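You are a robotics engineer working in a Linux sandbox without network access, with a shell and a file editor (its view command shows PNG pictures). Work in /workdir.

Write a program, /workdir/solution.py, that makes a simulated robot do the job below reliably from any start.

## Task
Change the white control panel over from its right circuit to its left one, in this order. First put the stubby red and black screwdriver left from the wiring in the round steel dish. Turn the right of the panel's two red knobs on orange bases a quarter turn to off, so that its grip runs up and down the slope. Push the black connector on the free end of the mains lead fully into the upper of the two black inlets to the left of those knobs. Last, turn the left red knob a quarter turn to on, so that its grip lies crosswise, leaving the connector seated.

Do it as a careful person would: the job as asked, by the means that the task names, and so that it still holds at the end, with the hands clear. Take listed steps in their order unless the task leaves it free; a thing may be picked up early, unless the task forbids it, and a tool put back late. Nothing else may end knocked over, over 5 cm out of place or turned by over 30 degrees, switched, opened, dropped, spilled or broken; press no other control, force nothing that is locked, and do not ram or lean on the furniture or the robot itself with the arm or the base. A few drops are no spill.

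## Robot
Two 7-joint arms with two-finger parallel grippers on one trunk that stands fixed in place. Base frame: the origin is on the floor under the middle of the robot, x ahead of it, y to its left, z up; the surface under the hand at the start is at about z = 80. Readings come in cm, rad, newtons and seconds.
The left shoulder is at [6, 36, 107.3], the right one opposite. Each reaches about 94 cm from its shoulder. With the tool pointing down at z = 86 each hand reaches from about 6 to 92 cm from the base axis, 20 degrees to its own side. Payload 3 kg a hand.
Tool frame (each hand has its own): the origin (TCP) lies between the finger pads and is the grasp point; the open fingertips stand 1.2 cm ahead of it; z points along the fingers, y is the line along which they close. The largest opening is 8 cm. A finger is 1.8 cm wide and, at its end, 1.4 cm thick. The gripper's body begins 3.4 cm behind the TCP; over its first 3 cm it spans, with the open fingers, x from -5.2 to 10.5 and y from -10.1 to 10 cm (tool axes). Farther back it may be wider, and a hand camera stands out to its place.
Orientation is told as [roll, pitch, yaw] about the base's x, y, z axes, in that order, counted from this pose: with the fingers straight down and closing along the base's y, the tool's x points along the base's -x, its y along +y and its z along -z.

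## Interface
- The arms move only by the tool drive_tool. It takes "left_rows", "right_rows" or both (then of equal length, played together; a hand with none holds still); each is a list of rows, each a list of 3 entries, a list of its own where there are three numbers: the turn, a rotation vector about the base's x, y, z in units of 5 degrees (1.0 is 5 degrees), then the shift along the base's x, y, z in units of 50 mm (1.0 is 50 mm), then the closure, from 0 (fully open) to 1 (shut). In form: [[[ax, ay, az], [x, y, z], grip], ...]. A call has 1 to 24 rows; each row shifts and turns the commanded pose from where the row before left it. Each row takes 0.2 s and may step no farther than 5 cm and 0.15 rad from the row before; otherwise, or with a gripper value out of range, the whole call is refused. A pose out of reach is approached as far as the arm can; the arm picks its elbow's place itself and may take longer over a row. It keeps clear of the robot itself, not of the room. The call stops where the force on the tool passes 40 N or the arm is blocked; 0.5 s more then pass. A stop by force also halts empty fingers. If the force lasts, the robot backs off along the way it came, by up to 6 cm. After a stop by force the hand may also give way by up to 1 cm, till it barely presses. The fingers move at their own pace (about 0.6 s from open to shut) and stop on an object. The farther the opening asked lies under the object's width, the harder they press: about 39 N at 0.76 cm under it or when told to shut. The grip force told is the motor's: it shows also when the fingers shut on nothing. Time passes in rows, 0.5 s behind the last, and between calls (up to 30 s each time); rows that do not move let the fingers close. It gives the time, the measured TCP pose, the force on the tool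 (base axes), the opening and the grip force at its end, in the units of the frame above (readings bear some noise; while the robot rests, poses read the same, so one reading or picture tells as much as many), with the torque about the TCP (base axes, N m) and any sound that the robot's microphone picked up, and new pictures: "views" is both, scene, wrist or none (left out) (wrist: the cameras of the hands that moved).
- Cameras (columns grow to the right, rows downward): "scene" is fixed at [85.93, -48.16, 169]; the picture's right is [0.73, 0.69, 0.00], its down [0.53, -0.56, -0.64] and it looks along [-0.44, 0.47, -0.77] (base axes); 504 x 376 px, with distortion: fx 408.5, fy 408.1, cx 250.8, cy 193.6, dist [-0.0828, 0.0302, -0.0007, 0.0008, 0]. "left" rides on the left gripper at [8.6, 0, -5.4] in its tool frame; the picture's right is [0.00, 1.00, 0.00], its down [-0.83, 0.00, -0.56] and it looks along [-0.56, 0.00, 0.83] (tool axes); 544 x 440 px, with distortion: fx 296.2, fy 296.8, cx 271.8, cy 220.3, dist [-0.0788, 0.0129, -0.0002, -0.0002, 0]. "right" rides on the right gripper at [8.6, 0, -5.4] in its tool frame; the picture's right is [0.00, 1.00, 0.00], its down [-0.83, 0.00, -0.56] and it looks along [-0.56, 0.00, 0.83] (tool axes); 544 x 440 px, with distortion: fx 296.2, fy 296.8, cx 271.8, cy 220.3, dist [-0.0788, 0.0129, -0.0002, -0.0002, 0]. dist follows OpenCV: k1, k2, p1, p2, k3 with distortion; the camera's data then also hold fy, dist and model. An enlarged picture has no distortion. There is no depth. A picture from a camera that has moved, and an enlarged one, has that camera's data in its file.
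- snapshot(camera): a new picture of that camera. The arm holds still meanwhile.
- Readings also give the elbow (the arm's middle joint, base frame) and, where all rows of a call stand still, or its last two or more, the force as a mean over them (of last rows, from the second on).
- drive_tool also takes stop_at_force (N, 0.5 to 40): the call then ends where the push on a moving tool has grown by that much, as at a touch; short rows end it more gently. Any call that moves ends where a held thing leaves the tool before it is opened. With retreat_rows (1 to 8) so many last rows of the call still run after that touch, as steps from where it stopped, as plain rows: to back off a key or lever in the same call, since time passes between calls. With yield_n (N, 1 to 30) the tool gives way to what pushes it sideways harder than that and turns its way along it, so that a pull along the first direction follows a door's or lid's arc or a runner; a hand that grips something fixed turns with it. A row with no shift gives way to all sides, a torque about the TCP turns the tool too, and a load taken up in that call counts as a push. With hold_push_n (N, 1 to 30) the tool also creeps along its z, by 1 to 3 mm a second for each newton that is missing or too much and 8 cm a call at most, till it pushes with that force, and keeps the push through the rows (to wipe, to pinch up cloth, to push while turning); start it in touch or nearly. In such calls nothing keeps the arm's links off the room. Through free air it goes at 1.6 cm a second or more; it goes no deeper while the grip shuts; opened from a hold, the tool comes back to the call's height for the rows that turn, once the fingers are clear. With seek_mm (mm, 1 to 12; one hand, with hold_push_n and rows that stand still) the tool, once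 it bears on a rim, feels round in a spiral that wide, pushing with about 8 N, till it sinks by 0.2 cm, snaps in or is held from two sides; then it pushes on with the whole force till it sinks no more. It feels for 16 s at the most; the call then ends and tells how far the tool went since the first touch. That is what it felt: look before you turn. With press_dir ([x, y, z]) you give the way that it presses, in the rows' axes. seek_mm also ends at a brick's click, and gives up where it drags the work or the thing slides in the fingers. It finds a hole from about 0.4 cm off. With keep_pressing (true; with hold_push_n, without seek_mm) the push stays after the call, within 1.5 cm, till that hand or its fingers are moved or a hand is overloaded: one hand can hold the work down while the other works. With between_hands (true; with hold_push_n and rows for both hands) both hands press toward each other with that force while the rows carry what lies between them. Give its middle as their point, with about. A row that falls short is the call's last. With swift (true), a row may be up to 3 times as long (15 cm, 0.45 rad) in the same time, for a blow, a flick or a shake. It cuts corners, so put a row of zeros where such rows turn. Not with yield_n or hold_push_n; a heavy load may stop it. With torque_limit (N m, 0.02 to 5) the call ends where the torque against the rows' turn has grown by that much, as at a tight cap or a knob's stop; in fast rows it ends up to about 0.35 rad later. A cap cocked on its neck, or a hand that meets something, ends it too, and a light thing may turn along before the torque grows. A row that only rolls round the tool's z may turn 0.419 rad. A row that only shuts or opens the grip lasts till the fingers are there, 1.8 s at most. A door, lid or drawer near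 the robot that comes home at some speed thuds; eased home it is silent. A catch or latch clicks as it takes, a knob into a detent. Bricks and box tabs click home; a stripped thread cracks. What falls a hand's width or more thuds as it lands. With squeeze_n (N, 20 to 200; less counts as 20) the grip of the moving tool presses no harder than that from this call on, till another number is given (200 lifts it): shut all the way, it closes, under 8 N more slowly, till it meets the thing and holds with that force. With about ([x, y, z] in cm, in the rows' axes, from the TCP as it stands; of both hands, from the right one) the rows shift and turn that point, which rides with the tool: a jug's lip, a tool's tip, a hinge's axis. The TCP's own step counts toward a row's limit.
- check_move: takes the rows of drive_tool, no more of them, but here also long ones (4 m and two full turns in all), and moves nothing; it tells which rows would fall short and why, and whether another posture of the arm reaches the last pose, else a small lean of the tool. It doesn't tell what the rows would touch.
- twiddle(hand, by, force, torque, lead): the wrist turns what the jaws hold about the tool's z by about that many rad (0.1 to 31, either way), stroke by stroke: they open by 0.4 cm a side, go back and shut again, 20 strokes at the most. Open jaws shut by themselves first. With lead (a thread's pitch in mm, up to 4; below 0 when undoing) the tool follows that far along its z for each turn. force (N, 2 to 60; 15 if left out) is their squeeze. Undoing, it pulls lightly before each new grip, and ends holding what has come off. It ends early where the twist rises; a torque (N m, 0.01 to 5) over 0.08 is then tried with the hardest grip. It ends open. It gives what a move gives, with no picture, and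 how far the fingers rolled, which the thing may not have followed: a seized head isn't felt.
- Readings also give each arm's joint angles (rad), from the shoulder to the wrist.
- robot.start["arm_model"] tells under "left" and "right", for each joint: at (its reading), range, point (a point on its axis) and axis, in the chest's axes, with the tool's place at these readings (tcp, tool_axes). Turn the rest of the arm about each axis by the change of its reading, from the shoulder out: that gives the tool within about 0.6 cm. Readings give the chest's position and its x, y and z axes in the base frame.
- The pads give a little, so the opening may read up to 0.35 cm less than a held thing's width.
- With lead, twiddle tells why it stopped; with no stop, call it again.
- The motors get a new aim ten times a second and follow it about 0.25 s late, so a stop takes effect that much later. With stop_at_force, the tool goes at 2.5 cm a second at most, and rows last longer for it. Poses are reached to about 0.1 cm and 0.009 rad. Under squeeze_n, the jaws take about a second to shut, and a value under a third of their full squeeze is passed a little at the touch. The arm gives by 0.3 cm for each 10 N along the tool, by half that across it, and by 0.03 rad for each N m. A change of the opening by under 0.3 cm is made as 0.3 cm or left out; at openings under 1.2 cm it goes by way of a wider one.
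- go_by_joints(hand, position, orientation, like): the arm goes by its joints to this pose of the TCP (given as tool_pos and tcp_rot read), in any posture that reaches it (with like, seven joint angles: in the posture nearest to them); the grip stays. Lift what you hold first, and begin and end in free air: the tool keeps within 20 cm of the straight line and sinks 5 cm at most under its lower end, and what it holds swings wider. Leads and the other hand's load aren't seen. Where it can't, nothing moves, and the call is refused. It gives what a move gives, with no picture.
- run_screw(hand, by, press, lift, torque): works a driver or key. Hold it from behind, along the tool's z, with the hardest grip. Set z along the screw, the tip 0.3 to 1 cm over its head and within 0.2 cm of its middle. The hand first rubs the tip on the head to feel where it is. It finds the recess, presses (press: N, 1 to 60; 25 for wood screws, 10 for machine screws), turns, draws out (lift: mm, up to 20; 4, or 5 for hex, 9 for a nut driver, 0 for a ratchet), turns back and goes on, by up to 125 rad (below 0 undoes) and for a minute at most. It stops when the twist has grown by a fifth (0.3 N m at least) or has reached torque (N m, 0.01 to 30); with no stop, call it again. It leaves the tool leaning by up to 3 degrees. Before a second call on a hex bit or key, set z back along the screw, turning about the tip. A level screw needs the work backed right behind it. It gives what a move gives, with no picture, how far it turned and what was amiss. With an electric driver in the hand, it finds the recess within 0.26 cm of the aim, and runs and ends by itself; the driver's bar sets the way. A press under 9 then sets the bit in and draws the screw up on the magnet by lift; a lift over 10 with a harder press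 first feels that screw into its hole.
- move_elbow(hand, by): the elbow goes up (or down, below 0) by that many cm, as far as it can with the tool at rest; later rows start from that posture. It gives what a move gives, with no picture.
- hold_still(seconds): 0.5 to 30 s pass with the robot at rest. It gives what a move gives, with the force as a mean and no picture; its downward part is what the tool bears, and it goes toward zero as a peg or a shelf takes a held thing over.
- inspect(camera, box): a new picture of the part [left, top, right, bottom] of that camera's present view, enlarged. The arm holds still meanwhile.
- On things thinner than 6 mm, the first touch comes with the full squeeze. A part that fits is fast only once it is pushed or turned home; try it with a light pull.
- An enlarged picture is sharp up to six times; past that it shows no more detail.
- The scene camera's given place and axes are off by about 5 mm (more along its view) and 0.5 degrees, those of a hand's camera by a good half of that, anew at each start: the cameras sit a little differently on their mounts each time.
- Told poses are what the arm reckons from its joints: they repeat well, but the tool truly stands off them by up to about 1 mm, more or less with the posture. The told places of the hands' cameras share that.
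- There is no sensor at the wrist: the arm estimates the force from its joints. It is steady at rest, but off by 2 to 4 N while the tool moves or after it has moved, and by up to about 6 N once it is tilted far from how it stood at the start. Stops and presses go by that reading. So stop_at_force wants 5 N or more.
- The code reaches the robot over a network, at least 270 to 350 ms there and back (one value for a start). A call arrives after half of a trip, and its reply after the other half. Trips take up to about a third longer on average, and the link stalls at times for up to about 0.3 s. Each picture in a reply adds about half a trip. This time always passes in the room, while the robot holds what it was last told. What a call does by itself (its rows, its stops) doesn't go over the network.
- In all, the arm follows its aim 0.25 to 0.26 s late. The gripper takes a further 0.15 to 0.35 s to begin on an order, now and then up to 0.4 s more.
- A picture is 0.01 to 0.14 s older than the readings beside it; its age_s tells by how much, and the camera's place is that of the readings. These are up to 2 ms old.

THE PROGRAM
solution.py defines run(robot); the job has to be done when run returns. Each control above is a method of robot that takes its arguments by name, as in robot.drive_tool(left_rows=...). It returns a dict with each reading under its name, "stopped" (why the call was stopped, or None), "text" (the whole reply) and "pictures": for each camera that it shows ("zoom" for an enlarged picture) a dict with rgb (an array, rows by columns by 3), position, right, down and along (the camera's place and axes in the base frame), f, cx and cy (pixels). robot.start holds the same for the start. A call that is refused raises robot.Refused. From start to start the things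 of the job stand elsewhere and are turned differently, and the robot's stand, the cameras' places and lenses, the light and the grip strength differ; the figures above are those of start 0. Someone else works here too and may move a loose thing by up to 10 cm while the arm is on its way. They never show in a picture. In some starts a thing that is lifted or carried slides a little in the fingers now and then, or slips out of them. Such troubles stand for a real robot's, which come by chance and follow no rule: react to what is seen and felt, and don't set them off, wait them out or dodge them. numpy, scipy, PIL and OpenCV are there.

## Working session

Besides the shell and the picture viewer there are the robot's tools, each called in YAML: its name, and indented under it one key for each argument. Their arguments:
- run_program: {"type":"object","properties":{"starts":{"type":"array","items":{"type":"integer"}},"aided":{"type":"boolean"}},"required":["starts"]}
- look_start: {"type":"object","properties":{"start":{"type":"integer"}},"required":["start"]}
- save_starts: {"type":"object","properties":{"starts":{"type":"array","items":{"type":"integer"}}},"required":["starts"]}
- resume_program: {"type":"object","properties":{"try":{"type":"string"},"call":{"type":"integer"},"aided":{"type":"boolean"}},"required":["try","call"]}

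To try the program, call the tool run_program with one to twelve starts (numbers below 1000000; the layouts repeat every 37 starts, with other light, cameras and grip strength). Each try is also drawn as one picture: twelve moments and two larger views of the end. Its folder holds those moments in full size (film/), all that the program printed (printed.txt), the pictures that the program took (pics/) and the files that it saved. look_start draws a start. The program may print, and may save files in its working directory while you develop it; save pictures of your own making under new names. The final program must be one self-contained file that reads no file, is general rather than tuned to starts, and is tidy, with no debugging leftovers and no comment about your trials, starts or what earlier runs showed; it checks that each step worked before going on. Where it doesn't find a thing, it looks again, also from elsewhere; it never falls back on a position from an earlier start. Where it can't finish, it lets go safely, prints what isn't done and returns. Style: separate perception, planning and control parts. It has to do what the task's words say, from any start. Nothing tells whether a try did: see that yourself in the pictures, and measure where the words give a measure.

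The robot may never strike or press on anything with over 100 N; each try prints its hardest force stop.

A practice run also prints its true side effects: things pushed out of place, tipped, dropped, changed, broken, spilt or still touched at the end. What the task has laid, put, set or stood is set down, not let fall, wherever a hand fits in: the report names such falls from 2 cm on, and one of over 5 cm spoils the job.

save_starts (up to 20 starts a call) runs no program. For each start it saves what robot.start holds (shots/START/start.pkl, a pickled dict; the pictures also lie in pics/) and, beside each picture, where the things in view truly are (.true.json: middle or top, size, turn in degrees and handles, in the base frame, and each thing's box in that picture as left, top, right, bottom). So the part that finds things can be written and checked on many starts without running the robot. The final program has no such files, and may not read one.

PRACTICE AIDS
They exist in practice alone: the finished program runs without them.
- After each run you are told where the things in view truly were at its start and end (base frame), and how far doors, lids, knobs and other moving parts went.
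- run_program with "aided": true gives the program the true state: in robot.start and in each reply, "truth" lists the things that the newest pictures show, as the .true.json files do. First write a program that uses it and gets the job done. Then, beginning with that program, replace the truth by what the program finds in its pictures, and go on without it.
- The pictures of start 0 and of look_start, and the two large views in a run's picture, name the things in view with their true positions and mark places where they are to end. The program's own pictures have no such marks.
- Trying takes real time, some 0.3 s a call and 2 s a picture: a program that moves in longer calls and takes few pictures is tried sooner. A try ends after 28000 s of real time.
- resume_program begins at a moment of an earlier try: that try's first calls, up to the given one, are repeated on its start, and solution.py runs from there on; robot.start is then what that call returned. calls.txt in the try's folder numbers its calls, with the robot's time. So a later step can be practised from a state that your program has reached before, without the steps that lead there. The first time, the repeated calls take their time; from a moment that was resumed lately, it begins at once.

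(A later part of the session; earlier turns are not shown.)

run_program:
  starts: [5,16,3,14,0,30]
  aided: true

```text
start 5: the program ran to its end; ended at 216 s after 107 calls; force stops 1, the hardest at 45 N; side effects: none; picture: runs/019_start5/film.png
truly, at the start (base frame, cm): stubby screwdriver middle [44.9, 5.1, 81.6], turned -43.0 degrees; steel parts dish middle [29.4, 1.1, 82.1], turned -89.0 degrees; right isolator knob middle [79.1, -12.6, 100.6], turned to 90.0 degrees (shut 0.0, open 90.0); mains lead connector middle [52.8, 34.4, 81.0], turned 0.0 degrees; upper power inlet middle [82.4, 5.1, 99.6], turned -90.0 degrees; left isolator knob middle [79.0, -4.3, 100.6], turned to 0.0 degrees (shut 0.0, open 90.0); fifth selector knob middle [85.0, -13.2, 105.3], turned to 0.0 degrees (shut 0.0, open 45.0); fourth selector knob middle [85.0, -6.5, 105.3], turned to 0.0 degrees (shut 0.0, open 45.0); steel armature plate middle [73.6, -5.1, 92.0], turned -90.0 degrees; earth leakage switch middle [90.2, -7.5, 109.5], turned to -0.0 degrees (shut 0.0, open 76.0); third selector knob middle [85.0, 0.2, 105.3], turned to 0.0 degrees (shut 0.0, open 45.0); twelfth breaker switch middle [90.2, -5.4, 109.5], turned to -0.0 degrees (shut 0.0, open 76.0); eleventh breaker switch middle [90.2, -3.6, 109.5], turned to -0.0 degrees (shut 0.0, open 76.0); orange earth leakage test button middle [92.8, -7.4, 111.6], slid to -0.0 (shut 0.0, open 0.2); supply changeover knob middle [81.0, -22.1, 90.5], turned to -45.0 degrees (shut -45.0, open 45.0); tenth breaker switch middle [90.2, -1.8, 109.5], turned to -0.0 degrees (shut 0.0, open 76.0)
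truly, at the end (base frame, cm): stubby screwdriver middle [29.4, 1.3, 83.0], turned -73.0 degrees; steel parts dish middle [29.4, 1.1, 82.1], turned -89.0 degrees; right isolator knob middle [79.1, -12.6, 100.6], turned to -0.0 degrees (shut 0.0, open 90.0); mains lead connector middle [80.5, 5.1, 101.5], turned -90.0 degrees; upper power inlet middle [82.4, 5.1, 99.6], turned -90.0 degrees; left isolator knob middle [79.0, -4.3, 100.5], turned to 90.0 degrees (shut 0.0, open 90.0)
truly, parts that move: right isolator knob turns from 0 (shut) to 90 (open) degrees: 90 at the start, -0 to 90 on the way, -0 at the end; left isolator knob turns from 0 (shut) to 90 (open) degrees: 0 at the start, 0 to 90 on the way, 90 at the end; fifth selector knob turns from 0 (shut) to 45 (open) degrees: 0 at the start, 0 to 0 on the way, 0 at the end; fourth selector knob turns from 0 (shut) to 45 (open) degrees: 0 at the start, 0 to 0 on the way, 0 at the end; earth leakage switch turns from 0 (shut) to 76 (open) degrees: -0 at the start, -0 to -0 on the way, -0 at the end; third selector knob turns from 0 (shut) to 45 (open) degrees: 0 at the start, 0 to 0 on the way, 0 at the end; twelfth breaker switch turns from 0 (shut) to 76 (open) degrees: -0 at the start, -0 to -0 on the way, -0 at the end; eleventh breaker switch turns from 0 (shut) to 76 (open) degrees: -0 at the start, -0 to -0 on the way, -0 at the end
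The job is done.
calls 107 clock 215.4 real 283

start 16: the program ran to its end; ended at 227 s after 111 calls; force stops 0; side effects: none; picture: runs/019_start16/film.png
truly, at the start (base frame, cm): stubby screwdriver middle [51.4, -12.5, 81.6], turned -94.0 degrees; steel parts dish middle [47.2, -32.9, 82.1], turned 34.0 degrees; right isolator knob middle [89.1, -32.6, 100.6], turned to 90.0 degrees (shut 0.0, open 90.0); mains lead connector middle [62.8, 14.4, 81.0], turned 0.0 degrees; upper power inlet middle [92.4, -14.9, 99.6], turned -90.0 degrees; left isolator knob middle [89.0, -24.3, 100.6], turned to 0.0 degrees (shut 0.0, open 90.0); mains lead middle [66.9, 1.6, 80.5]; first selector knob middle [95.0, -6.4, 105.3], turned to 0.0 degrees (shut 0.0, open 45.0)
truly, at the end (base frame, cm): stubby screwdriver middle [47.6, -32.9, 83.1], turned -113.0 degrees; steel parts dish middle [47.2, -32.9, 82.1], turned 34.0 degrees; right isolator knob middle [89.1, -32.6, 100.6], turned to 0.3 degrees (shut 0.0, open 90.0); mains lead connector middle [90.5, -14.9, 101.5], turned -89.0 degrees; upper power inlet middle [92.4, -14.9, 99.6], turned -90.0 degrees; left isolator knob middle [89.0, -24.3, 100.5], turned to 89.8 degrees (shut 0.0, open 90.0); bolt middle [42.0, 64.0, 80.9], turned -20.0 degrees
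truly, parts that move: right isolator knob turns from 0 (shut) to 90 (open) degrees: 90 at the start, -0 to 90 on the way, 0.3 at the end; left isolator knob turns from 0 (shut) to 90 (open) degrees: 0 at the start, 0 to 90 on the way, 89.8 at the end; first selector knob turns from 0 (shut) to 45 (open) degrees: 0 at the start, 0 to 0 on the way, 0 at the end; fifth selector knob turns from 0 (shut) to 45 (open) degrees: 0 at the start, 0 to 0 on the way, 0 at the end; second selector knob turns from 0 (shut) to 45 (open) degrees: 0 at the start, 0 to 0 on the way, 0 at the end; third selector knob turns from 0 (shut) to 45 (open) degrees: 0 at the start, 0 to 0 on the way, 0 at the end; fourth selector knob turns from 0 (shut) to 45 (open) degrees: 0 at the start, 0 to 0 on the way, 0 at the end; sixth breaker switch turns from 0 (shut) to 76 (open) degrees: -0 at the start, -0 to -0 on the way, -0 at the end
Setback: the screwdriver has moved
The job is done.
calls 111 clock 227.2 real 326

start 3: the program ran to its end; ended at 220 s after 107 calls; force stops 1, the hardest at 42 N; side effects: none; picture: runs/019_start3/film.png
truly, at the start (base frame, cm): stubby screwdriver middle [48.6, 11.4, 81.6], turned 50.0 degrees; steel parts dish middle [43.7, -22.4, 82.1], turned 5.0 degrees; right isolator knob middle [84.1, -7.6, 100.6], turned to 90.0 degrees (shut 0.0, open 90.0); mains lead connector middle [57.8, 39.4, 81.0], turned 0.0 degrees; upper power inlet middle [87.4, 10.1, 99.6], turned -90.0 degrees; left isolator knob middle [84.0, 0.7, 100.6], turned to 0.0 degrees (shut 0.0, open 90.0); fifth selector knob middle [90.0, -8.2, 105.3], turned to 0.0 degrees (shut 0.0, open 45.0); fourth selector knob middle [90.0, -1.5, 105.3],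 turned to 0.0 degrees (shut 0.0, open 45.0); earth leakage switch middle [95.2, -2.5, 109.5], turned to -0.0 degrees (shut 0.0, open 76.0)
truly, at the end (base frame, cm): stubby screwdriver middle [43.6, -22.3, 83.0], turned 51.0 degrees; steel parts dish middle [43.7, -22.4, 82.1], turned 5.0 degrees; right isolator knob middle [84.1, -7.6, 100.6], turned to -0.0 degrees (shut 0.0, open 90.0); mains lead connector middle [85.5, 10.1, 101.5], turned -90.0 degrees; upper power inlet middle [87.4, 10.1, 99.6], turned -90.0 degrees; left isolator knob middle [84.0, 0.7, 100.5], turned to 90.0 degrees (shut 0.0, open 90.0)
truly, parts that move: right isolator knob turns from 0 (shut) to 90 (open) degrees: 90 at the start, -0 to 90 on the way, -0 at the end; left isolator knob turns from 0 (shut) to 90 (open) degrees: 0 at the start, 0 to 90 on the way, 90 at the end; fifth selector knob turns from 0 (shut) to 45 (open) degrees: 0 at the start, 0 to 0 on the way, 0 at the end; fourth selector knob turns from 0 (shut) to 45 (open) degrees: 0 at the start, 0 to 0 on the way, 0 at the end; earth leakage switch turns from 0 (shut) to 76 (open) degrees: -0 at the start, -0 to -0 on the way, -0 at the end; first selector knob turns from 0 (shut) to 45 (open) degrees: 0 at the start, 0 to 0 on the way, 0 at the end; second selector knob turns from 0 (shut) to 45 (open) degrees: 0 at the start, 0 to 0 on the way, 0 at the end; third selector knob turns from 0 (shut) to 45 (open) degrees: 0 at the start, 0 to 0 on the way, 0 at the end
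The job is done.
calls 107 clock 220.2 real 315

start 14: the program ran to its end; ended at 216 s after 107 calls; force stops 0; side effects: none; picture: runs/019_start14/film.png
truly, at the start (base frame, cm): stubby screwdriver middle [24.6, 13.1, 81.6], turned 41.0 degrees; steel parts dish middle [29.4, -11.0, 82.1], turned -2.0 degrees; right isolator knob middle [74.1, -17.6, 100.6], turned to 90.0 degrees (shut 0.0, open 90.0); mains lead connector middle [47.8, 29.4, 81.0], turned 0.0 degrees; upper power inlet middle [77.4, 0.1, 99.6], turned -90.0 degrees; left isolator knob middle [74.0, -9.3, 100.6], turned to 0.0 degrees (shut 0.0, open 90.0); fifth selector knob middle [80.0, -18.2, 105.3], turned to 0.0 degrees (shut 0.0, open 45.0); fourth selector knob middle [80.0, -11.5, 105.3], turned to 0.0 degrees (shut 0.0, open 45.0); first selector knob middle [80.0, 8.6, 105.3], turned to 0.0 degrees (shut 0.0, open 45.0); earth leakage switch middle [85.2, -12.5, 109.5], turned to -0.0 degrees (shut 0.0, open 76.0); first breaker switch middle [85.2, 9.4, 109.5], turned to -0.0 degrees (shut 0.0, open 76.0); twelfth breaker switch middle [85.2, -10.4, 109.5], turned to -0.0 degrees (shut 0.0, open 76.0); third selector knob middle [80.0, -4.8, 105.3], turned to 0.0 degrees (shut 0.0, open 45.0); second breaker switch middle [85.2, 7.6, 109.5], turned to -0.0 degrees (shut 0.0, open 76.0); orange earth leakage test button middle [87.8, -12.4, 111.6], slid to -0.0 (shut 0.0, open 0.2); eleventh breaker switch middle [85.2, -8.6, 109.5], turned to -0.0 degrees (shut 0.0, open 76.0)
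truly, at the end (base frame, cm): stubby screwdriver middle [29.5, -10.9, 83.0], turned 41.0 degrees; steel parts dish middle [29.4, -11.0, 82.1], turned -2.0 degrees; right isolator knob middle [74.1, -17.6, 100.6], turned to 0.1 degrees (shut 0.0, open 90.0); mains lead connector middle [75.5, 0.1, 101.5], turned -90.0 degrees; upper power inlet middle [77.4, 0.1, 99.6], turned -90.0 degrees; left isolator knob middle [74.0, -9.3, 100.5], turned to 90.0 degrees (shut 0.0, open 90.0)
truly, parts that move: right isolator knob turns from 0 (shut) to 90 (open) degrees: 90 at the start, -0 to 90 on the way, 0.1 at the end; left isolator knob turns from 0 (shut) to 90 (open) degrees: 0 at the start, 0 to 90 on the way, 90 at the end; fifth selector knob turns from 0 (shut) to 45 (open) degrees: 0 at the start, 0 to 0 on the way, 0 at the end; fourth selector knob turns from 0 (shut) to 45 (open) degrees: 0 at the start, 0 to 0 on the way, 0 at the end; first selector knob turns from 0 (shut) to 45 (open) degrees: 0 at the start, 0 to 0 on the way, 0 at the end; earth leakage switch turns from 0 (shut) to 76 (open) degrees: -0 at the start, -0 to -0 on the way, -0 at the end; first breaker switch turns from 0 (shut) to 76 (open) degrees: -0 at the start, -0 to -0 on the way, -0 at the end; twelfth breaker switch turns from 0 (shut) to 76 (open) degrees: -0 at the start, -0 to -0 on the way, -0 at the end
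The job is done.
calls 107 clock 216.3 real 302

start 0: the program ran to its end; ended at 222 s after 107 calls; force stops 1, the hardest at 45 N; side effects: none; picture: runs/019_start0/film.png
truly, at the start (base frame, cm): stubby screwdriver middle [24.4, -9.1, 81.6], turned 99.0 degrees; steel parts dish middle [28.9, -32.8, 82.1], turned 91.0 degrees; right isolator knob middle [74.1, -22.6, 100.6], turned to 90.0 degrees (shut 0.0, open 90.0); mains lead connector middle [47.8, 24.4, 81.0], turned 0.0 degrees; upper power inlet middle [77.4, -4.9, 99.6], turned -90.0 degrees; left isolator knob middle [74.0, -14.3, 100.6], turned to 0.0 degrees (shut 0.0, open 90.0); first selector knob middle [80.0, 3.6, 105.3], turned to 0.0 degrees (shut 0.0, open 45.0); first breaker switch middle [85.2, 4.4, 109.5], turned to -0.0 degrees (shut 0.0, open 76.0); second breaker switch middle [85.2, 2.6, 109.5], turned to -0.0 degrees (shut 0.0, open 76.0); third breaker switch middle [85.2, 0.8, 109.5], turned to -0.0 degrees (shut 0.0, open 76.0); fourth breaker switch middle [85.2, -1.0, 109.5], turned to -0.0 degrees (shut 0.0, open 76.0); second selector knob middle [80.0, -3.1, 105.3], turned to 0.0 degrees (shut 0.0, open 45.0); fifth breaker switch middle [85.2, -2.8, 109.5], turned to -0.0 degrees (shut 0.0, open 76.0); sixth breaker switch middle [85.2, -4.6, 109.5], turned to -0.0 degrees (shut 0.0, open 76.0); seventh breaker switch middle [85.2, -6.4, 109.5], turned to -0.0 degrees (shut 0.0, open 76.0); fifth selector knob middle [80.0, -23.2, 105.3], turned to 0.0 degrees (shut 0.0, open 45.0)
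truly, at the end (base frame, cm): stubby screwdriver middle [28.9, -32.9, 83.0], turned 95.0 degrees; steel parts dish middle [28.9, -32.8, 82.1], turned 91.0 degrees; right isolator knob middle [74.1, -22.6, 100.6], turned to -0.0 degrees (shut 0.0, open 90.0); mains lead connector middle [75.5, -4.9, 101.5], turned -90.0 degrees; upper power inlet middle [77.4, -4.9, 99.6], turned -90.0 degrees; left isolator knob middle [74.0, -14.3, 100.5], turned to 90.0 degrees (shut 0.0, open 90.0)
truly, parts that move: right isolator knob turns from 0 (shut) to 90 (open) degrees: 90 at the start, -0 to 90 on the way, -0 at the end; left isolator knob turns from 0 (shut) to 90 (open) degrees: 0 at the start, 0 to 90 on the way, 90 at the end; first selector knob turns from 0 (shut) to 45 (open) degrees: 0 at the start, 0 to 0 on the way, 0 at the end; first breaker switch turns from 0 (shut) to 76 (open) degrees: -0 at the start, -0 to -0 on the way, -0 at the end; second breaker switch turns from 0 (shut) to 76 (open) degrees: -0 at the start, -0 to -0 on the way, -0 at the end; third breaker switch turns from 0 (shut) to 76 (open) degrees: -0 at the start, -0 to -0 on the way, -0 at the end; fourth breaker switch turns from 0 (shut) to 76 (open) degrees: -0 at the start, -0 to -0 on the way, -0 at the end; second selector knob turns from 0 (shut) to 45 (open) degrees: 0 at the start, 0 to 0 on the way, 0 at the end
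The job is done.
calls 107 clock 221.4 real 297

start 30: the program ran to its end; ended at 243 s after 118 calls; force stops 1, the hardest at 43 N; side effects: none; picture: runs/019_start30/film.png
truly, at the start (base frame, cm): stubby screwdriver middle [40.3, -8.2, 81.6], turned 139.0 degrees; steel parts dish middle [34.5, -37.7, 82.1], turned 83.0 degrees; right isolator knob middle [79.1, -22.6, 100.6], turned to 90.0 degrees (shut 0.0, open 90.0); mains lead connector middle [52.8, 24.4, 81.0], turned 0.0 degrees; upper power inlet middle [82.4, -4.9, 99.6], turned -90.0 degrees; left isolator knob middle [79.0, -14.3, 100.6], turned to 0.0 degrees (shut 0.0, open 90.0); fifth selector knob middle [85.0, -23.2, 105.3], turned to 0.0 degrees (shut 0.0, open 45.0); first selector knob middle [85.0, 3.6, 105.3], turned to 0.0 degrees (shut 0.0, open 45.0); mains lead middle [56.9, 11.6, 80.5]; fourth selector knob middle [85.0, -16.5, 105.3], turned to 0.0 degrees (shut 0.0, open 45.0); second selector knob middle [85.0, -3.1, 105.3], turned to 0.0 degrees (shut 0.0, open 45.0); first breaker switch middle [90.2, 4.4, 109.5], turned to -0.0 degrees (shut 0.0, open 76.0); earth leakage switch middle [90.2, -17.5, 109.5], turned to -0.0 degrees (shut 0.0, open 76.0); second breaker switch middle [90.2, 2.6, 109.5], turned to -0.0 degrees (shut 0.0, open 76.0); twelfth breaker switch middle [90.2, -15.4, 109.5], turned to -0.0 degrees (shut 0.0, open 76.0); third breaker switch middle [90.2, 0.8, 109.5], turned to -0.0 degrees (shut 0.0, open 76.0)
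truly, at the end (base frame, cm): stubby screwdriver middle [34.2, -38.0, 82.8], turned -91.0 degrees; steel parts dish middle [34.5, -37.7, 82.1], turned 83.0 degrees; right isolator knob middle [79.1, -22.6, 100.6], turned to 0.0 degrees (shut 0.0, open 90.0); mains lead connector middle [80.5, -4.9, 101.5], turned -90.0 degrees; upper power inlet middle [82.4, -4.9, 99.6], turned -90.0 degrees; left isolator knob middle [79.0, -14.3, 100.5], turned to 90.0 degrees (shut 0.0, open 90.0)
truly, parts that move: right isolator knob turns from 0 (shut) to 90 (open) degrees: 90 at the start, -0 to 90 on the way, 0 at the end; left isolator knob turns from 0 (shut) to 90 (open) degrees: 0 at the start, 0 to 90 on the way, 90 at the end; fifth selector knob turns from 0 (shut) to 45 (open) degrees: 0 at the start, 0 to 0 on the way, 0 at the end; first selector knob turns from 0 (shut) to 45 (open) degrees: 0 at the start, 0 to 0 on the way, 0 at the end; fourth selector knob turns from 0 (shut) to 45 (open) degrees: 0 at the start, 0 to 0 on the way, 0 at the end; second selector knob turns from 0 (shut) to 45 (open) degrees: 0 at the start, 0 to 0 on the way, 0 at the end; first breaker switch turns from 0 (shut) to 76 (open) degrees: -0 at the start, -0 to -0 on the way, -0 at the end; earth leakage switch turns from 0 (shut) to 76 (open) degrees: -0 at the start, -0 to -0 on the way, -0 at the end
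Setback: what the left hand held slipped out
The job is done.
calls 118 clock 242.5 real 306
```

```bash
cd /workdir && ls runs | tail -12 && wc -l src/*.py && cat dev/lg.sh
```

```text
015_start2
016_start0
016_start7
017_start0
018_start5
018_start7
019_start0
019_start14
019_start16
019_start3
019_start30
019_start5
  116 src/a_geometry.py
   92 src/b_models.py
  226 src/c_vision.py
  131 src/d_finders.py
  135 src/e_planning.py
  180 src/f_paths.py
  210 src/g_control.py
  301 src/h_job.py
 1391 total
#!/bin/bash
# lg.sh run from to : compact log
awk -v a=$2 -v b=$3 '{n=substr($0,2,3)+0; if(n>=a&&n<=b) print}' /workdir/runs/$1/log.txt | sed -E "s/top\[[^]]*\]//; s/stopped in row ([0-9]+) \((left|right) hand\)/r\1/; s/'centre': //; s/'//g; s/ +/ /g; s/the force on the tool changed by as much.*/force/" | cut -c1-${4:-190}
```

```bash
cd /workdir && cat src/h_job.py
```

```text
# ---------------------------------------------------------------------------------------------------------------
# The job
# ---------------------------------------------------------------------------------------------------------------

ATTEMPTS = 8
HANDLE_WIDTH = 3.45
KNOB_TOLERANCE = 6.0
SEAT_TOLERANCE, SNAPPED_TOLERANCE = 0.1, 0.4


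def required(found, name):
    if found is None:
        raise Setback(f"the {name} was not seen")
    return found


class Job:
    """The steps of the job. Each one looks first, checks its result and raises a Setback where that is amiss."""

    def __init__(self, robot):
        self.body, self.planner = Body(robot), Planner(robot.start)
        self.pilot = Pilot(self.body, self.planner)
        self.places = {}
        self.seated = False
        self.pad_pictures = {hand: [robot.start["pictures"][hand]] for hand in HANDS}

    @property
    def panel(self):
        return self.planner.panel

    def look(self, target, along, distance, hands=HANDS):
        """Takes a free hand to a view of the target; returns that hand."""
        hands = [hand for hand in hands if hand not in self.pilot.loads]
        route = plan_look(self.planner, self.body.postures, hands, target, along, distance)
        self.pilot.enter(route, FULL_OPENING)
        return route.hand

    def find_panel(self):
        for camera, picture in self.body.robot.start["pictures"].items():
            if self.panel is None:
                self.planner.panel = find_panel(self.body.view_of(camera, picture))
        for y in (0, 25, -25):
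            if self.panel is None:
                self.planner.panel = find_panel(self.body.view(self.look(np.array([75, y, 95]), (0.6, 0, -0.8), 50)))
        required(self.panel, "panel")

    def survey(self, hand):
        """Notes the loose things that the hand's camera shows, once it is known how that camera is mounted."""
        picture = self.body.picture(hand)
        if self.body.mounts[hand] is CAMERA:
            self.pad_pictures[hand].append(picture)
            mount = find_mount(self.pad_pictures[hand])
            self.body.mounts[hand] = CAMERA if mount is None else mount
        view = self.body.view_of(hand, picture)
        for name, finder in FINDERS.items():
            if self.places.get(name) is None:
                self.places[name] = finder(view, before(self.panel))
        return view

    def prepare(self):
        self.find_panel()
        for hand, spot in zip(HANDS, survey_spots(self.panel)):
            self.survey(self.look(spot, -Z, 44, [hand]))

    def locate(self, name):
        """Where a loose thing was last seen; one that has been lost from sight is looked for."""
        for spot in survey_spots(self.panel):
            if self.places.get(name) is not None:
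                break
            self.survey(self.look(spot, -Z, 44))
        return required(self.places.get(name), name)

    def confirm(self, name, hand):
        """A thing's place as the hand's camera shows it now; the place is forgotten, as the hand goes for it."""
        expected = self.places.pop(name)
        found = required(FINDERS[name](self.body.view(hand), within(expected, 18)), name)
        distance, angle = gap(found, level_frame(expected))
        if distance > 2.5 or angle > 20:
            self.places[name] = found
            raise Setback(f"the {name} has moved")
        return found

    def measure_panel(self, hand, points, border):
        """Corrects the panel's pose from the whole picture and then from an enlarged part; returns that part."""
        self.planner.panel = required(find_panel(self.body.view(hand), [self.panel]), "panel")
        view = self.body.close_view(hand, points, border)
        self.planner.panel = required(refine_panel(view, self.panel), "panel")
        return view

    def dish_is_filled(self):
        hand = self.look(origin(self.locate("dish")), -Z, 38)
        del self.places["dish"]
        return screwdriver_is_in(self.survey(hand), required(self.places["dish"], "dish"))

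    def stow_screwdriver(self):
        if self.places.get("screwdriver") is None and self.dish_is_filled():
            return
        screwdriver, dish = self.locate("screwdriver"), self.locate("dish")
        route = plan_stowing(self.planner, self.body.postures, screwdriver, dish)
        hand, to_grip = route.hand, inverse(screwdriver) @ route.path[2]
        self.pilot.begin(route, 5.6)
        self.body.move(hand, route.path[1])
        grip = level_frame(self.confirm("screwdriver", hand)) @ to_grip
        grip[2, 3] = route.path[2][2, 3]
        self.pilot.grasp(hand, grip, HANDLE_WIDTH, grip)
        self.body.move(hand, CARRY @ grip, pace=GENTLE)
        self.lay_in_dish(hand, route.path[5])
        if not self.dish_is_filled():
            raise Setback("the screwdriver is not in the dish")

    def lay_in_dish(self, hand, pose):
        """Carries the screwdriver to its pose in the dish, following the dish if that has been moved."""
        for _ in range(4):
            self.body.move(hand, CARRY @ pose)
            expected, dish = self.places["dish"], None
            for rise in (0, 12, 12):
                if dish is None:
                    self.body.move(hand, shift(z=rise) @ self.body.pose(hand))
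                    dish = find_dish(self.body.view(hand), within(expected, 25))
            self.places["dish"] = dish
            offset = origin(required(dish, "dish"))[:2] - origin(expected)[:2]
            pose = shift(*offset) @ pose
            if np.linalg.norm(offset) > 2:
                continue
            if self.pilot.lower(hand, pose) < 1.2:
                return self.pilot.let_go(hand, 14)
        raise Setback("the screwdriver did not come to rest in the dish")

    def turn_knob(self, name, start, end):
        route = plan_turning(self.planner, self.body.postures, self.panel @ KNOBS[name], start, end)
        hand = route.hand
        self.pilot.begin(route, 1.8)
        angle = self.read_knob(hand, name)
        if abs(angle - end) < KNOB_TOLERANCE:
            return
        self.body.move(hand, knob_grip(self.panel @ KNOBS[name], angle, 7))
        self.measure_panel(hand, origin(self.panel @ KNOBS[name])[None], 7)
        knob = self.panel @ KNOBS[name]
        self.body.move(hand, knob_grip(knob, angle, 2.4), pace=GENTLE)
        if self.body.feel(hand, knob_grip(knob, angle), 8) > 0.35:
            raise Setback(f"the fingers did not get onto the {name} knob")
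        if not 0.8 < self.body.set_opening(hand, 0) < 1.8:
            raise Setback(f"the fingers did not close on the {name} knob's grip")
        spin = np.sign(end - angle) * (abs(end - angle) + 2)
        self.body.follow(hand, [knob @ turn(X, spin) @ inverse(knob) @ self.body.pose(hand)], CREEP, torque_limit=1.2)
        self.body.set_opening(hand, 1.9)
        self.body.move(hand, self.body.pose(hand) @ shift(z=-3), pace=GENTLE)
        self.body.move(hand, self.body.pose(hand) @ shift(z=-13))
        if abs(self.read_knob(hand, name) - end) > KNOB_TOLERANCE:
            raise Setback(f"the {name} knob is not turned all the way")

    def read_knob(self, hand, name):
        view = self.measure_panel(hand, origin(self.panel @ KNOBS[name])[None], 8)
        return required(knob_angle(view, self.panel @ KNOBS[name]), f"{name} knob's grip")

    def switch_off(self):
        self.turn_knob("right", KNOB_ON, KNOB_OFF)

    def study_connector(self):
        """The lying connector's whole pose, from a close view of its nose."""
        route = plan_study(self.planner, self.body.postures, self.locate("connector"))
        self.pilot.begin(route, 4.6)
        self.body.move(route.hand, route.path[1])
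        level = self.confirm("connector", route.hand)
        view = self.body.close_view(route.hand, apply(level, CONNECTOR_CORNERS), 1.5)
        self.body.move(route.hand, route.path[0])
        return required(find_lying_connector(view, level), "connector's nose")

    def pick_connector(self, route, grip, connector):
        self.pilot.begin(route, grip.width + 1.9)
        self.body.move(grip.hand, route.path[1])
        self.places["connector"] = connector
        tool = level_frame(self.confirm("connector", grip.hand)) @ inverse(level_frame(connector)) @ route.path[2]
        tool[2, 3] = route.path[2][2, 3]
        self.pilot.grasp(grip.hand, tool, grip.width, tool)
        self.body.move(grip.hand, CARRY @ tool, pace=GENTLE)
        self.body.move(grip.hand, route.path[-1])

    def hand_over(self, giving, taking, route):
        """Passes the connector from one grip to the next, whose hand comes by that route."""
        self.pilot.enter(route, taking.width + 2.8)
        connector = self.see_held(taking.hand, giving.hand, inverse(giving.pose))
        tool = connector @ taking.pose
        self.body.move(taking.hand, tool @ shift(z=-10))
        self.pilot.grasp(taking.hand, tool, taking.width, resting_pose(tool, connector))
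        self.pilot.let_go(giving.hand, 9)
        self.pilot.park(giving.hand)

    def take_connector(self):
        """Picks the connector up and passes it on until a hand has it in the plugging grip; returns that grip."""
        dish, connector = self.locate("dish"), self.study_connector()
        grips, routes, _ = plan_passing(self.planner, self.body.postures, connector, dish)
        self.pick_connector(routes[0], grips[0], connector)
        for (giving, taking), route in zip(itertools.pairwise(grips), routes[1:]):
            self.hand_over(giving, taking, route)
        return grips[-1]

    def see_held(self, camera, hand, held):
        """The pose of the connector that the hand holds, as the given hand's camera shows it."""
        expected = self.body.pose(hand) @ held
        view = self.body.close_view(camera, apply(expected, CONNECTOR_CORNERS), 1.2)
        return required(find_held_connector(view, expected, self.body.pose(hand)), "connector in the fingers")

    def depth(self, hand, held):
        """How far the held connector is from its seat."""
        return -(inverse(self.panel @ SEAT) @ self.body.pose(hand) @ held)[0, 3]

    def insert(self, grip):
        hand, held = grip.hand, inverse(grip.pose)
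        self.body.sounds = ""
        for _ in range(4):
            blank = self.panel @ SEAT @ shift(-4.5, 5 - 2 * SIDE[hand])
            self.body.move(hand, blank @ shift(-6) @ inverse(held), blank @ inverse(held))
            held = inverse(self.body.pose(hand)) @ self.see_held(hand, hand, held)
            self.body.move(hand, self.panel @ SEAT @ shift(-4.5) @ inverse(held), pace=GENTLE)
            self.measure_panel(hand, apply(self.panel @ FACE, [(0, 0, 0), (0, 0, -4)]), 4)
            seat, inward = self.panel @ SEAT, (self.panel @ FACE)[:3, 0].tolist()
            self.body.move(hand, seat @ shift(-PLUG_TRAVEL - 0.7) @ inverse(held), pace=GENTLE)
            self.body.move(hand, seat @ shift(-PLUG_TRAVEL - 0.5) @ inverse(held), pace=GENTLE)
            self.body.feel(hand, seat @ inverse(held), 12)
            if self.depth(hand, held) > 0.9:
                self.body.stay(hand, 3, hold_push_n=18, seek_mm=5, press_dir=inward)
            if self.depth(hand, held) < 0.9:
                return self.press_home(hand)
            self.body.move(hand, shift(*-3 * np.array(inward)) @ self.body.pose(hand), pace=GENTLE)
        raise Setback("the connector did not go into the inlet")

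    def press_home(self, hand):
        """Presses the connector in until it snaps into its seat, and lets it go."""
        inward = (self.panel @ FACE)[:3, 0]
        self.body.stay(hand, 12, hold_push_n=30, press_dir=inward.tolist())
        if "snap" not in self.body.sounds:
            self.body.feel(hand, shift(*1.5 * inward) @ self.body.pose(hand), 35)
        self.pilot.let_go(hand, 12)

    def reseat(self, standoff):
        """Takes hold of the connector where it stands part way in the inlet, and presses it home."""
        route = plan_pushing(self.planner, self.body.postures, self.panel @ SEAT @ shift(-standoff))
        self.pilot.begin(route, 3.6)
        self.measure_panel(route.hand, origin(self.panel)[None], 7)
        self.pilot.grasp(route.hand, self.panel @ SEAT @ shift(-standoff) @ plugging_grip(route.hand).pose, BODY_HEIGHT)
        self.press_home(route.hand)

    def standoff(self):
        """How far the connector stands out of its seat, seen from aside; None where it is not in the inlet."""
        seat = self.panel @ SEAT
        hand = self.look(origin(seat), seat[:3, :3] @ (0.72, 0.66, -0.2), 26)
        connector = find_plugged_connector(self.measure_panel(hand, origin(seat)[None], 6), self.panel)
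        standoff = None if connector is None else -(inverse(self.panel @ SEAT) @ connector)[0, 3]
        tolerance = SNAPPED_TOLERANCE if "snap" in self.body.sounds else SEAT_TOLERANCE
        self.seated = standoff is not None and standoff < tolerance
        return standoff

    def check_seating(self):
        self.standoff()
        if not self.seated:
            raise Setback("the connector is not fully seated")

    def plug_in(self):
        standoff = self.standoff() if self.places.get("connector") is None else None
        if self.seated:
            return
        if standoff is None:
            self.insert(self.take_connector())
        else:
            self.reseat(standoff)
        self.check_seating()

    def switch_on(self):
        """Turns the left knob on; a connector that came loose is plugged in again with that knob off."""
        if not self.seated:
            self.turn_knob("left", KNOB_ON, KNOB_OFF)
            self.plug_in()
        self.turn_knob("left", KNOB_OFF, KNOB_ON)
        self.check_seating()

    def persist(self, step):
        """Tries a step until it comes off; tells whether it did."""
        for _ in range(ATTEMPTS):
            try:
                step()
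                return True
            except Setback as setback:
                print(f"Setback: {setback}")
                self.pilot.free_hands()
        return False


def run(robot):
    job = Job(robot)
    steps = [("find the panel", job.prepare),
             ("put the screwdriver in the dish", job.stow_screwdriver),
             ("turn the right knob off", job.switch_off),
             ("plug the connector into the upper inlet", job.plug_in),
             ("turn the left knob on", job.switch_on)]
    while steps and job.persist(steps[0][1]):
        steps.pop(0)
    job.pilot.free_hands()
    print("Not done: " + "; ".join(name for name, _ in steps) if steps else "The job is done.")
```

```bash
cd /workdir && cat src/g_control.py src/f_paths.py
```

```text
# ---------------------------------------------------------------------------------------------------------------
# Control
# ---------------------------------------------------------------------------------------------------------------

Load = namedtuple("Load", "width resting")

ROWS_PER_CALL = 24
ROW_TURN = 0.12
BRISK, GENTLE, CREEP = 2.5, 1.0, 0.3  # cm in a row


class Body:
    """Moves the arms and takes pictures; it keeps the latest readings and notes what it hears."""

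    def __init__(self, robot):
        self.robot, self.readings = robot, dict(robot.start)
        self.closure = dict.fromkeys(HANDS, 0.0)
        self.mounts = dict.fromkeys(HANDS, CAMERA)
        self.sounds = ""

    def call(self, control, **arguments):
        try:
            reply = getattr(self.robot, control)(**arguments)
        except self.robot.Refused as refusal:
            raise Setback(f"{control} was refused: {refusal}") from refusal
        self.readings.update(reply)
        self.sounds += str(reply.get("heard", ""))
        return reply

    def pose(self, hand):
        turned = Rotation.from_euler("xyz", self.readings[f"{hand}_tcp_rot"]).as_matrix()
        return make_pose(self.readings[f"{hand}_tool_pos"], turned) @ DOWN

    def width(self, hand):
        return self.readings[f"{hand}_width"]

    @property
    def postures(self):
        return {hand: np.array(self.readings[f"{hand}_joint angles"]) for hand in HANDS}

    def drive(self, hand, steps, **options):
        """Plays steps of a shift and a rotation vector (rad); tells why the arm stopped early, if it did."""
        rows = [[(np.degrees(step[3:]) / 5).tolist(), (step[:3] / 5).tolist(), self.closure[hand]] for step in steps]
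        for first in range(0, len(rows), ROWS_PER_CALL):
            reply = self.call("drive_tool", **{f"{hand}_rows": rows[first:first + ROWS_PER_CALL]}, **options)
            if reply["stopped"] and "left the tool" in reply["stopped"]:
                raise Setback(f"what the {hand} hand held slipped out")
            if reply["stopped"]:
                return reply["stopped"]
        return None

    def stay(self, hand, rows, **options):
        return self.drive(hand, np.zeros((rows, 6)), **options)

    def follow(self, hand, path, pace, **options):
        steps = []
        for start, end in itertools.pairwise([self.pose(hand), *path]):
            way, turning = origin(end) - origin(start), rotation_between(start, end)
            count = int(max(np.linalg.norm(way) / pace, np.linalg.norm(turning) / ROW_TURN)) + 1
            steps += [np.append(way, turning) / count] * count
        return self.drive(hand, steps, **options)

    def move(self, hand, *path, pace=BRISK, **options):
        """Follows a path on which nothing should be met."""
        stopped = self.follow(hand, path, pace, **options)
        distance, angle = gap(self.pose(hand), path[-1])
        if stopped or distance > 1 or angle > 4:
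            raise Setback(f"the {hand} hand did not arrive ({stopped or 'out of reach'})")

    def feel(self, hand, goal, force):
        """Creeps toward the goal until it meets that force; tells how far short of the goal it ended."""
        self.follow(hand, [goal], CREEP, stop_at_force=force)
        return gap(self.pose(hand), goal)[0]

    def swing(self, hand, pose, posture):
        orientation = Rotation.from_matrix((pose @ DOWN)[:3, :3]).as_euler("xyz")
        stopped = self.call("go_by_joints", hand=hand, position=origin(pose).tolist(),
                            orientation=orientation.tolist(), like=posture.tolist())["stopped"]
        if stopped:
            raise Setback(f"the {hand} arm was stopped ({stopped})")

    def set_opening(self, hand, opening):
        """Sets the fingers; an opening of zero grips. Tells the width that they end at."""
        self.closure[hand] = 1 - opening / FULL_OPENING
        self.stay(hand, 2)
        return self.width(hand)

    def picture(self, camera):
        return self.call("snapshot", camera=camera)["pictures"][camera]

    def view_of(self, camera, picture):
        """The view of a picture taken at the latest readings, with the robot's hands as its obstacles."""
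        given = make_pose(picture["position"], np.column_stack([picture["right"], picture["down"], picture["along"]]))
        obstacles = [apply(self.pose(hand), solid) for hand in HANDS
                     for solid in finger_solids(self.width(hand)) + (HAND_SOLIDS if hand != camera else [])]
        if camera not in HANDS:
            return View(picture, given, obstacles)
        tool = make_pose(origin(self.pose(camera)), (given @ inverse(CAMERA))[:3, :3])
        return View(picture, tool @ self.mounts[camera], obstacles)

    def view(self, camera):
        return self.view_of(camera, self.picture(camera))

    def close_view(self, hand, points, border):
        """An enlarged view of the hand's camera that holds these points with a border (cm) around them."""
        whole = View(self.robot.start["pictures"][hand], self.pose(hand) @ self.mounts[hand])
        pixels, size = whole.project(points), np.array(whole.shape[::-1])
        half = np.ptp(pixels, axis=0) / 2 + border * whole.pixels_per_cm(points.mean(axis=0))
        half = size * np.clip((half / size).max(), 0.1, 0.5)
        middle = np.clip((pixels.min(axis=0) + pixels.max(axis=0)) / 2, half, size - half)
        box = [int(value) for value in (*(middle - half), *(middle + half))]
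        return self.view_of(hand, self.call("inspect", camera=hand, box=box)["pictures"]["zoom"])


class Pilot:
    """Takes the hands between the places of work, and keeps track of what they hold."""

    def __init__(self, body, planner):
        self.body, self.planner = body, planner
        self.loads = {}

    def clearance(self, hand, goal):
        return self.planner.swing_clearance(hand, self.body.postures, goal)

    def is_parked(self, hand):
        return np.abs(self.body.postures[hand] - self.planner.rest[hand]).max() < 0.3

    def park(self, hand):
        if self.is_parked(hand):
            return
        for _ in range(3):
            if self.clearance(hand, self.planner.rest[hand]) > 5:
                break
            self.body.follow(hand, [shift(-2, SIDE[hand] * 3, 7) @ self.body.pose(hand)], BRISK)
        self.body.swing(hand, self.planner.rest_pose[hand], self.planner.rest[hand])

    def enter(self, route, opening):
        """Takes the route's empty hand to the start of its path, with the other one out of the way if need be."""
        hand, goal = route.hand, route.postures[0]
        for obstructing in (OTHER[hand], hand):
            if obstructing not in self.loads and self.clearance(hand, goal) < 5:
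                self.park(obstructing)
        if self.clearance(hand, goal) < 1:
            raise Setback(f"the {hand} arm has no free way")
        self.body.swing(hand, route.path[0], goal)
        if abs(self.body.width(hand) - opening) > 0.1:
            self.body.set_opening(hand, opening)

    def begin(self, route, opening):
        """Enters a route that needs the whole room between the robot and the panel."""
        self.park(OTHER[route.hand])
        self.enter(route, opening)

    def grasp(self, hand, grip, width, resting=None):
        """Moves in along the fingers and grips; resting is where the hand can set a loose thing down again."""
        self.body.move(hand, grip @ shift(z=-4))
        if self.body.feel(hand, grip, 9) > 0.4:
            raise Setback(f"the {hand} fingers met something on their way in")
        found = self.body.set_opening(hand, 0)
        if abs(found - width) > 0.35:
            raise Setback(f"the {hand} fingers closed on {found:.1f} cm instead of {width:.1f} cm")
        if resting is not None:
            self.loads[hand] = Load(found, resting)

    def holds(self, hand):
        """Whether the hand still has its load; the fingers get time to shut in case it is gone."""
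        if hand in self.loads:
            with suppress(Setback):
                self.body.stay(hand, 3)
            if self.body.width(hand) < 0.45 * self.loads[hand].width:
                del self.loads[hand]
        return hand in self.loads

    def let_go(self, hand, back):
        """Opens the fingers a little and draws them back along themselves."""
        self.loads.pop(hand, None)
        self.body.set_opening(hand, min(self.body.width(hand) + 1.5, FULL_OPENING))
        if self.body.follow(hand, [self.body.pose(hand) @ shift(z=-back)], 1.5):
            raise Setback(f"the {hand} hand was stopped as it drew back")

    def lower(self, hand, pose):
        """Lowers what the hand holds until it rests; tells how far above the pose that happened."""
        self.body.move(hand, shift(z=3.5) @ pose, pace=GENTLE)
        self.body.feel(hand, shift(z=-0.5) @ pose, 8)
        return self.body.pose(hand)[2, 3] - pose[2, 3]

    def set_down(self, hand, pose):
        here, above = self.body.pose(hand), CARRY @ pose
        self.body.move(hand, shift(z=max(above[2, 3] + 1.5 - here[2, 3], 0)) @ here, above)
        self.lower(hand, pose)
        self.let_go(hand, 8)

    def free_hand(self, hand):
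        if self.holds(hand):
            self.set_down(hand, self.loads[hand].resting)
        elif not self.is_parked(hand):
            self.let_go(hand, 6)
        self.park(hand)

    def free_hands(self):
        """Sets down what is still held and parks both hands, an empty one first."""
        for hand in sorted(HANDS, key=self.holds):
            for _ in range(3):
                try:
                    self.free_hand(hand)
                    break
                except Setback as setback:
                    print(f"Setback while freeing the {hand} hand: {setback}")


# ---------------------------------------------------------------------------------------------------------------
# Planning: grips and routes for the parts of the job
# ---------------------------------------------------------------------------------------------------------------

Grip = namedtuple("Grip", "hand pose width")  # the tool's pose in the connector's frame; the width between the pads
Passing = namedtuple("Passing", "grips routes merit")

HOVER = shift(z=-8)
CARRY = shift(z=6)
NOSE_HOLD = (2.85, 0, 0.45)


def from_above(position, lean=0):
    """A grip from above that closes along y, with the hand leaning toward x and its camera on that side."""
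    return make_pose(position) @ turn(Y, lean) @ facing((0, 0, 0), z=-Z, y=-Y)


def looking(target, along, right, distance):
    """The tool pose whose camera looks at the target from that distance."""
    along = unit(along)
    return facing(target - distance * along, z=along, y=np.cross(along, right)) @ inverse(CAMERA)


def picking_path(grip):
    """From high above to a look at the thing, to the grip and up again."""
    return [shift(z=12) @ grip @ HOVER, grip @ HOVER, grip, CARRY @ grip]


def plan_look(planner, postures, hands, target, along, distance):
    poses = [looking(target, along, turn(unit(along), roll)[:3, :3] @ Y, distance) for roll in (0, 45, -45, 90, -90)]
    routes = [route._replace(merit=route.merit - 0.1 * np.radians(gap(route.path[0], poses[0])[1]))
              for hand in hands for route in planner.routes(hand, [[pose] for pose in poses], postures[hand])]
    return best_route(routes, "look there")


def survey_spots(panel):
    """Places on the table to look at from above; the first two together show most of it."""
    return apply(panel, [(x, y, TABLE - panel[2, 3])
                         for x, y in ((-44, 18), (-44, -22), (-33, 0), (-33, 38), (-52, 0), (-35, -35), (-52, 30))])


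def placing_paths(grip, screwdriver, dish):
    """Paths that lay the gripped screwdriver in the middle of the dish, at several headings."""
    way = origin(dish @ shift(z=DISH_FLOOR + SCREWDRIVER_HEIGHT - TABLE)) - origin(screwdriver)
    places = shift(*way) @ screwdriver @ turn(Z, np.arange(-120, 121, 30))
    return [[CARRY @ pose, pose, shift(z=12) @ pose] for pose in places @ inverse(screwdriver) @ grip]


def plan_stowing(planner, postures, screwdriver, dish):
    """The route that takes the screwdriver by its handle to the dish; the hand leans only where it has to."""
    routes = []
    for hand, flip, lean in itertools.product(HANDS, (0, 180), (0, -15)):
        grip = screwdriver @ HANDLE @ turn(Z, flip) @ from_above((0, 0, 0.25), lean)
        paths = [picking_path(grip) + placing for placing in placing_paths(grip, screwdriver, dish)]
        routes += [route._replace(merit=route.merit - 0.02 * abs(lean) - 0.001 * gap(grip, route.path[-1])[1])
                   for route in planner.routes(hand, paths, postures[hand])]
    return best_route(routes, "take the screwdriver to the dish")


def knob_grip(knob, angle, back=0):
    """The grip on a knob at that angle, drawn back along the fingers.

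    The hand leans away from the inlets and the lead, and its camera stays above and to the right.
    """
    return knob @ turn(X, angle) @ shift(-2.9) @ turn(Z, 7) @ facing((-0.7 - back, 0, 0), z=X, y=-Y)


def plan_turning(planner, postures, knob, start, end):
    path = [knob_grip(knob, angle, back) for angle, back in ((start, 16), (start, 7), (start, 0), (end, 0), (end, 13))]
    return best_route([planner.routes(hand, [path], postures[hand])[0] for hand in HANDS], "turn the knob")


def level_frame(connector):
    """The frame with the connector's origin and heading and with z straight up."""
    return facing(origin(connector), z=Z, y=np.cross(Z, connector[:3, 0]))


def lies_flat(connector):
    return abs(connector[2, 2]) > 0.7


def level_grip(hand, connector, pose, width):
    """A grip whose pose is given in the lying connector's level frame."""
    return Grip(hand, inverse(connector) @ level_frame(connector) @ pose, width)


def front_grip(hand, connector):
    """The grip from above that leaves the connector's rear free for the other hand."""
    if lies_flat(connector):
        return level_grip(hand, connector, from_above((1.2, 0, 0.5), 25), BODY_WIDTH)
    return level_grip(hand, connector, from_above(NOSE_HOLD, 15), NOSE_HEIGHT)


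def rear_grip(hand, connector):
    """The grip from above that leaves the connector's nose free for the other hand."""
    pose = from_above((-0.5, 0, 0.5), -30)
    return level_grip(hand, connector, pose, BODY_WIDTH if lies_flat(connector) else BODY_HEIGHT)


def side_grip(hand, connector):
    """The grip on the nose of the lifted connector, from the hand's own side."""
    pose = turn(X, -90 * SIDE[hand]) @ from_above(NOSE_HOLD, 15)
    return level_grip(hand, connector, pose, NOSE_HEIGHT if lies_flat(connector) else NOSE_WIDTH)


def plugging_grip(hand):
    """The grip from behind that keeps the hand clear of the panel's controls and of the lead."""
    pose = shift(-0.8) @ turn(Z, -25 * SIDE[hand]) @ facing((0, 0, 0), z=X, y=-SIDE[hand] * Z)
    return Grip(hand, pose, BODY_HEIGHT)


def resting_pose(tool, connector):
    """Where the hand, with its fingers turned straight down, sets the held connector on the table below."""
    overhang = apply(inverse(tool) @ connector, CONNECTOR_CORNERS)[:, 2].max()
    upright = Rotation.align_vectors([-Z], [tool[:3, 2]])[0].as_matrix() @ tool[:3, :3]
    return make_pose((*origin(tool)[:2], TABLE + max(overhang, 1.8)), upright)


def plan_study(planner, postures, level):
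    """A route to a close view of the lying connector's nose."""
    paths = [picking_path(level @ turn(Z, aside) @ from_above((1.2, 0, 0.5), 25))[:2] for aside in (0, 25, -25)]
    routes = [route._replace(merit=route.merit - cost) for hand in HANDS
              for route, cost in zip(planner.routes(hand, paths, postures[hand]), (0, 0.3, 0.3))]
    return best_route(routes, "look at the connector")


def taking_path(connector, grip):
    """From a look at the held connector from aside, against the table, to the grip on it."""
    tool = connector @ grip.pose
    along = turn(Z, -22 * SIDE[grip.hand])[:3, :3] @ unit(tool[:3, 2] * (1, 1, 0)) - 0.75 * Z
    return [looking(origin(connector), along, tool[:3, 1], 26), tool @ shift(z=-10), tool]


def handover_places(panel, dish, plugging_hand, simple):
    """Poses in free air for the connector's level frame, with its rear toward that hand, and the cost of each."""
    pitches, rolls = ((20,), (0,)) if simple else ((0, 20, 45), (0, 30, -30, 60, -60, 90, -90))
    x, y, heading, pitch, roll = grid((-26, -33), (-10, 0, 10), (15, 35, 55, 75), pitches, rolls).T
    places = (shift(panel[0, 3] + x, panel[1, 3] / 2 + y, TABLE + 19) @ turn(Z, -SIDE[plugging_hand] * heading)
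              @ turn(Y, pitch) @ turn(X, roll))
    from_dish = np.linalg.norm(origin(places)[:, :2] - origin(dish)[:2], axis=1)
    return places, 0.002 * np.abs(heading - 55) + 0.002 * np.abs(pitch - 20) + 0.02 * np.maximum(25 - from_dish, 0)


def passings(planner, postures, connector, dish, grips):
    """The ways to pick the connector up, to pass it through these grips at one place and to plug it in."""
    first, last, seat = grips[0], grips[-1], planner.panel @ SEAT
    places, costs = handover_places(planner.panel, dish, last.hand, len(grips) == 2 and connector[2, 2] > 0.7)
    places = places @ inverse(level_frame(connector)) @ connector
    ways = [(place, Passing(grips, [], -cost)) for place, cost in zip(places, costs)]
    for grip in grips:
        if grip is first:
            paths = [picking_path(connector @ grip.pose) + [place @ grip.pose] for place, _ in ways]
        else:
            plugging = [seat @ shift(-12) @ grip.pose, seat @ grip.pose] if grip is last else []
            paths = [taking_path(place, grip) + plugging for place, _ in ways]
        routes = planner.routes(grip.hand, paths, postures[grip.hand]) if paths else []
        ways = [(place, Passing(grips, way.routes + [route], way.merit + min(route.merit, 0.4) + 0.2 * route.merit))
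                for (place, way), route in zip(ways, routes)
                if route.merit > -np.inf and (grip is first or planner.apart(way.routes[-1], route) > 0)]
    return [way for _, way in ways]


def plan_passing(planner, postures, connector, dish):
    """From the table to the inlet with one hand-over, or with two where the same arm has to do both ends."""
    direct = [(front_grip(hand, connector), plugging_grip(OTHER[hand])) for hand in HANDS]
    relayed = [(rear_grip(hand, connector), side_grip(OTHER[hand], connector), plugging_grip(hand)) for hand in HANDS]
    for choices in (direct, relayed):
        ways = [way for grips in choices for way in passings(planner, postures, connector, dish, grips)]
        if ways:
            return max(ways, key=lambda way: way.merit)
    raise Setback("no arm can take the connector to the inlet")


def plan_pushing(planner, postures, connector):
    """A route to the grip on the connector that stands in the inlet."""
    routes = [planner.routes(hand, [[connector @ plugging_grip(hand).pose @ shift(z=-back) for back in (14, 0)]],
                             postures[hand])[0] for hand in HANDS]
    return best_route(routes, "reach the inlet")
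```

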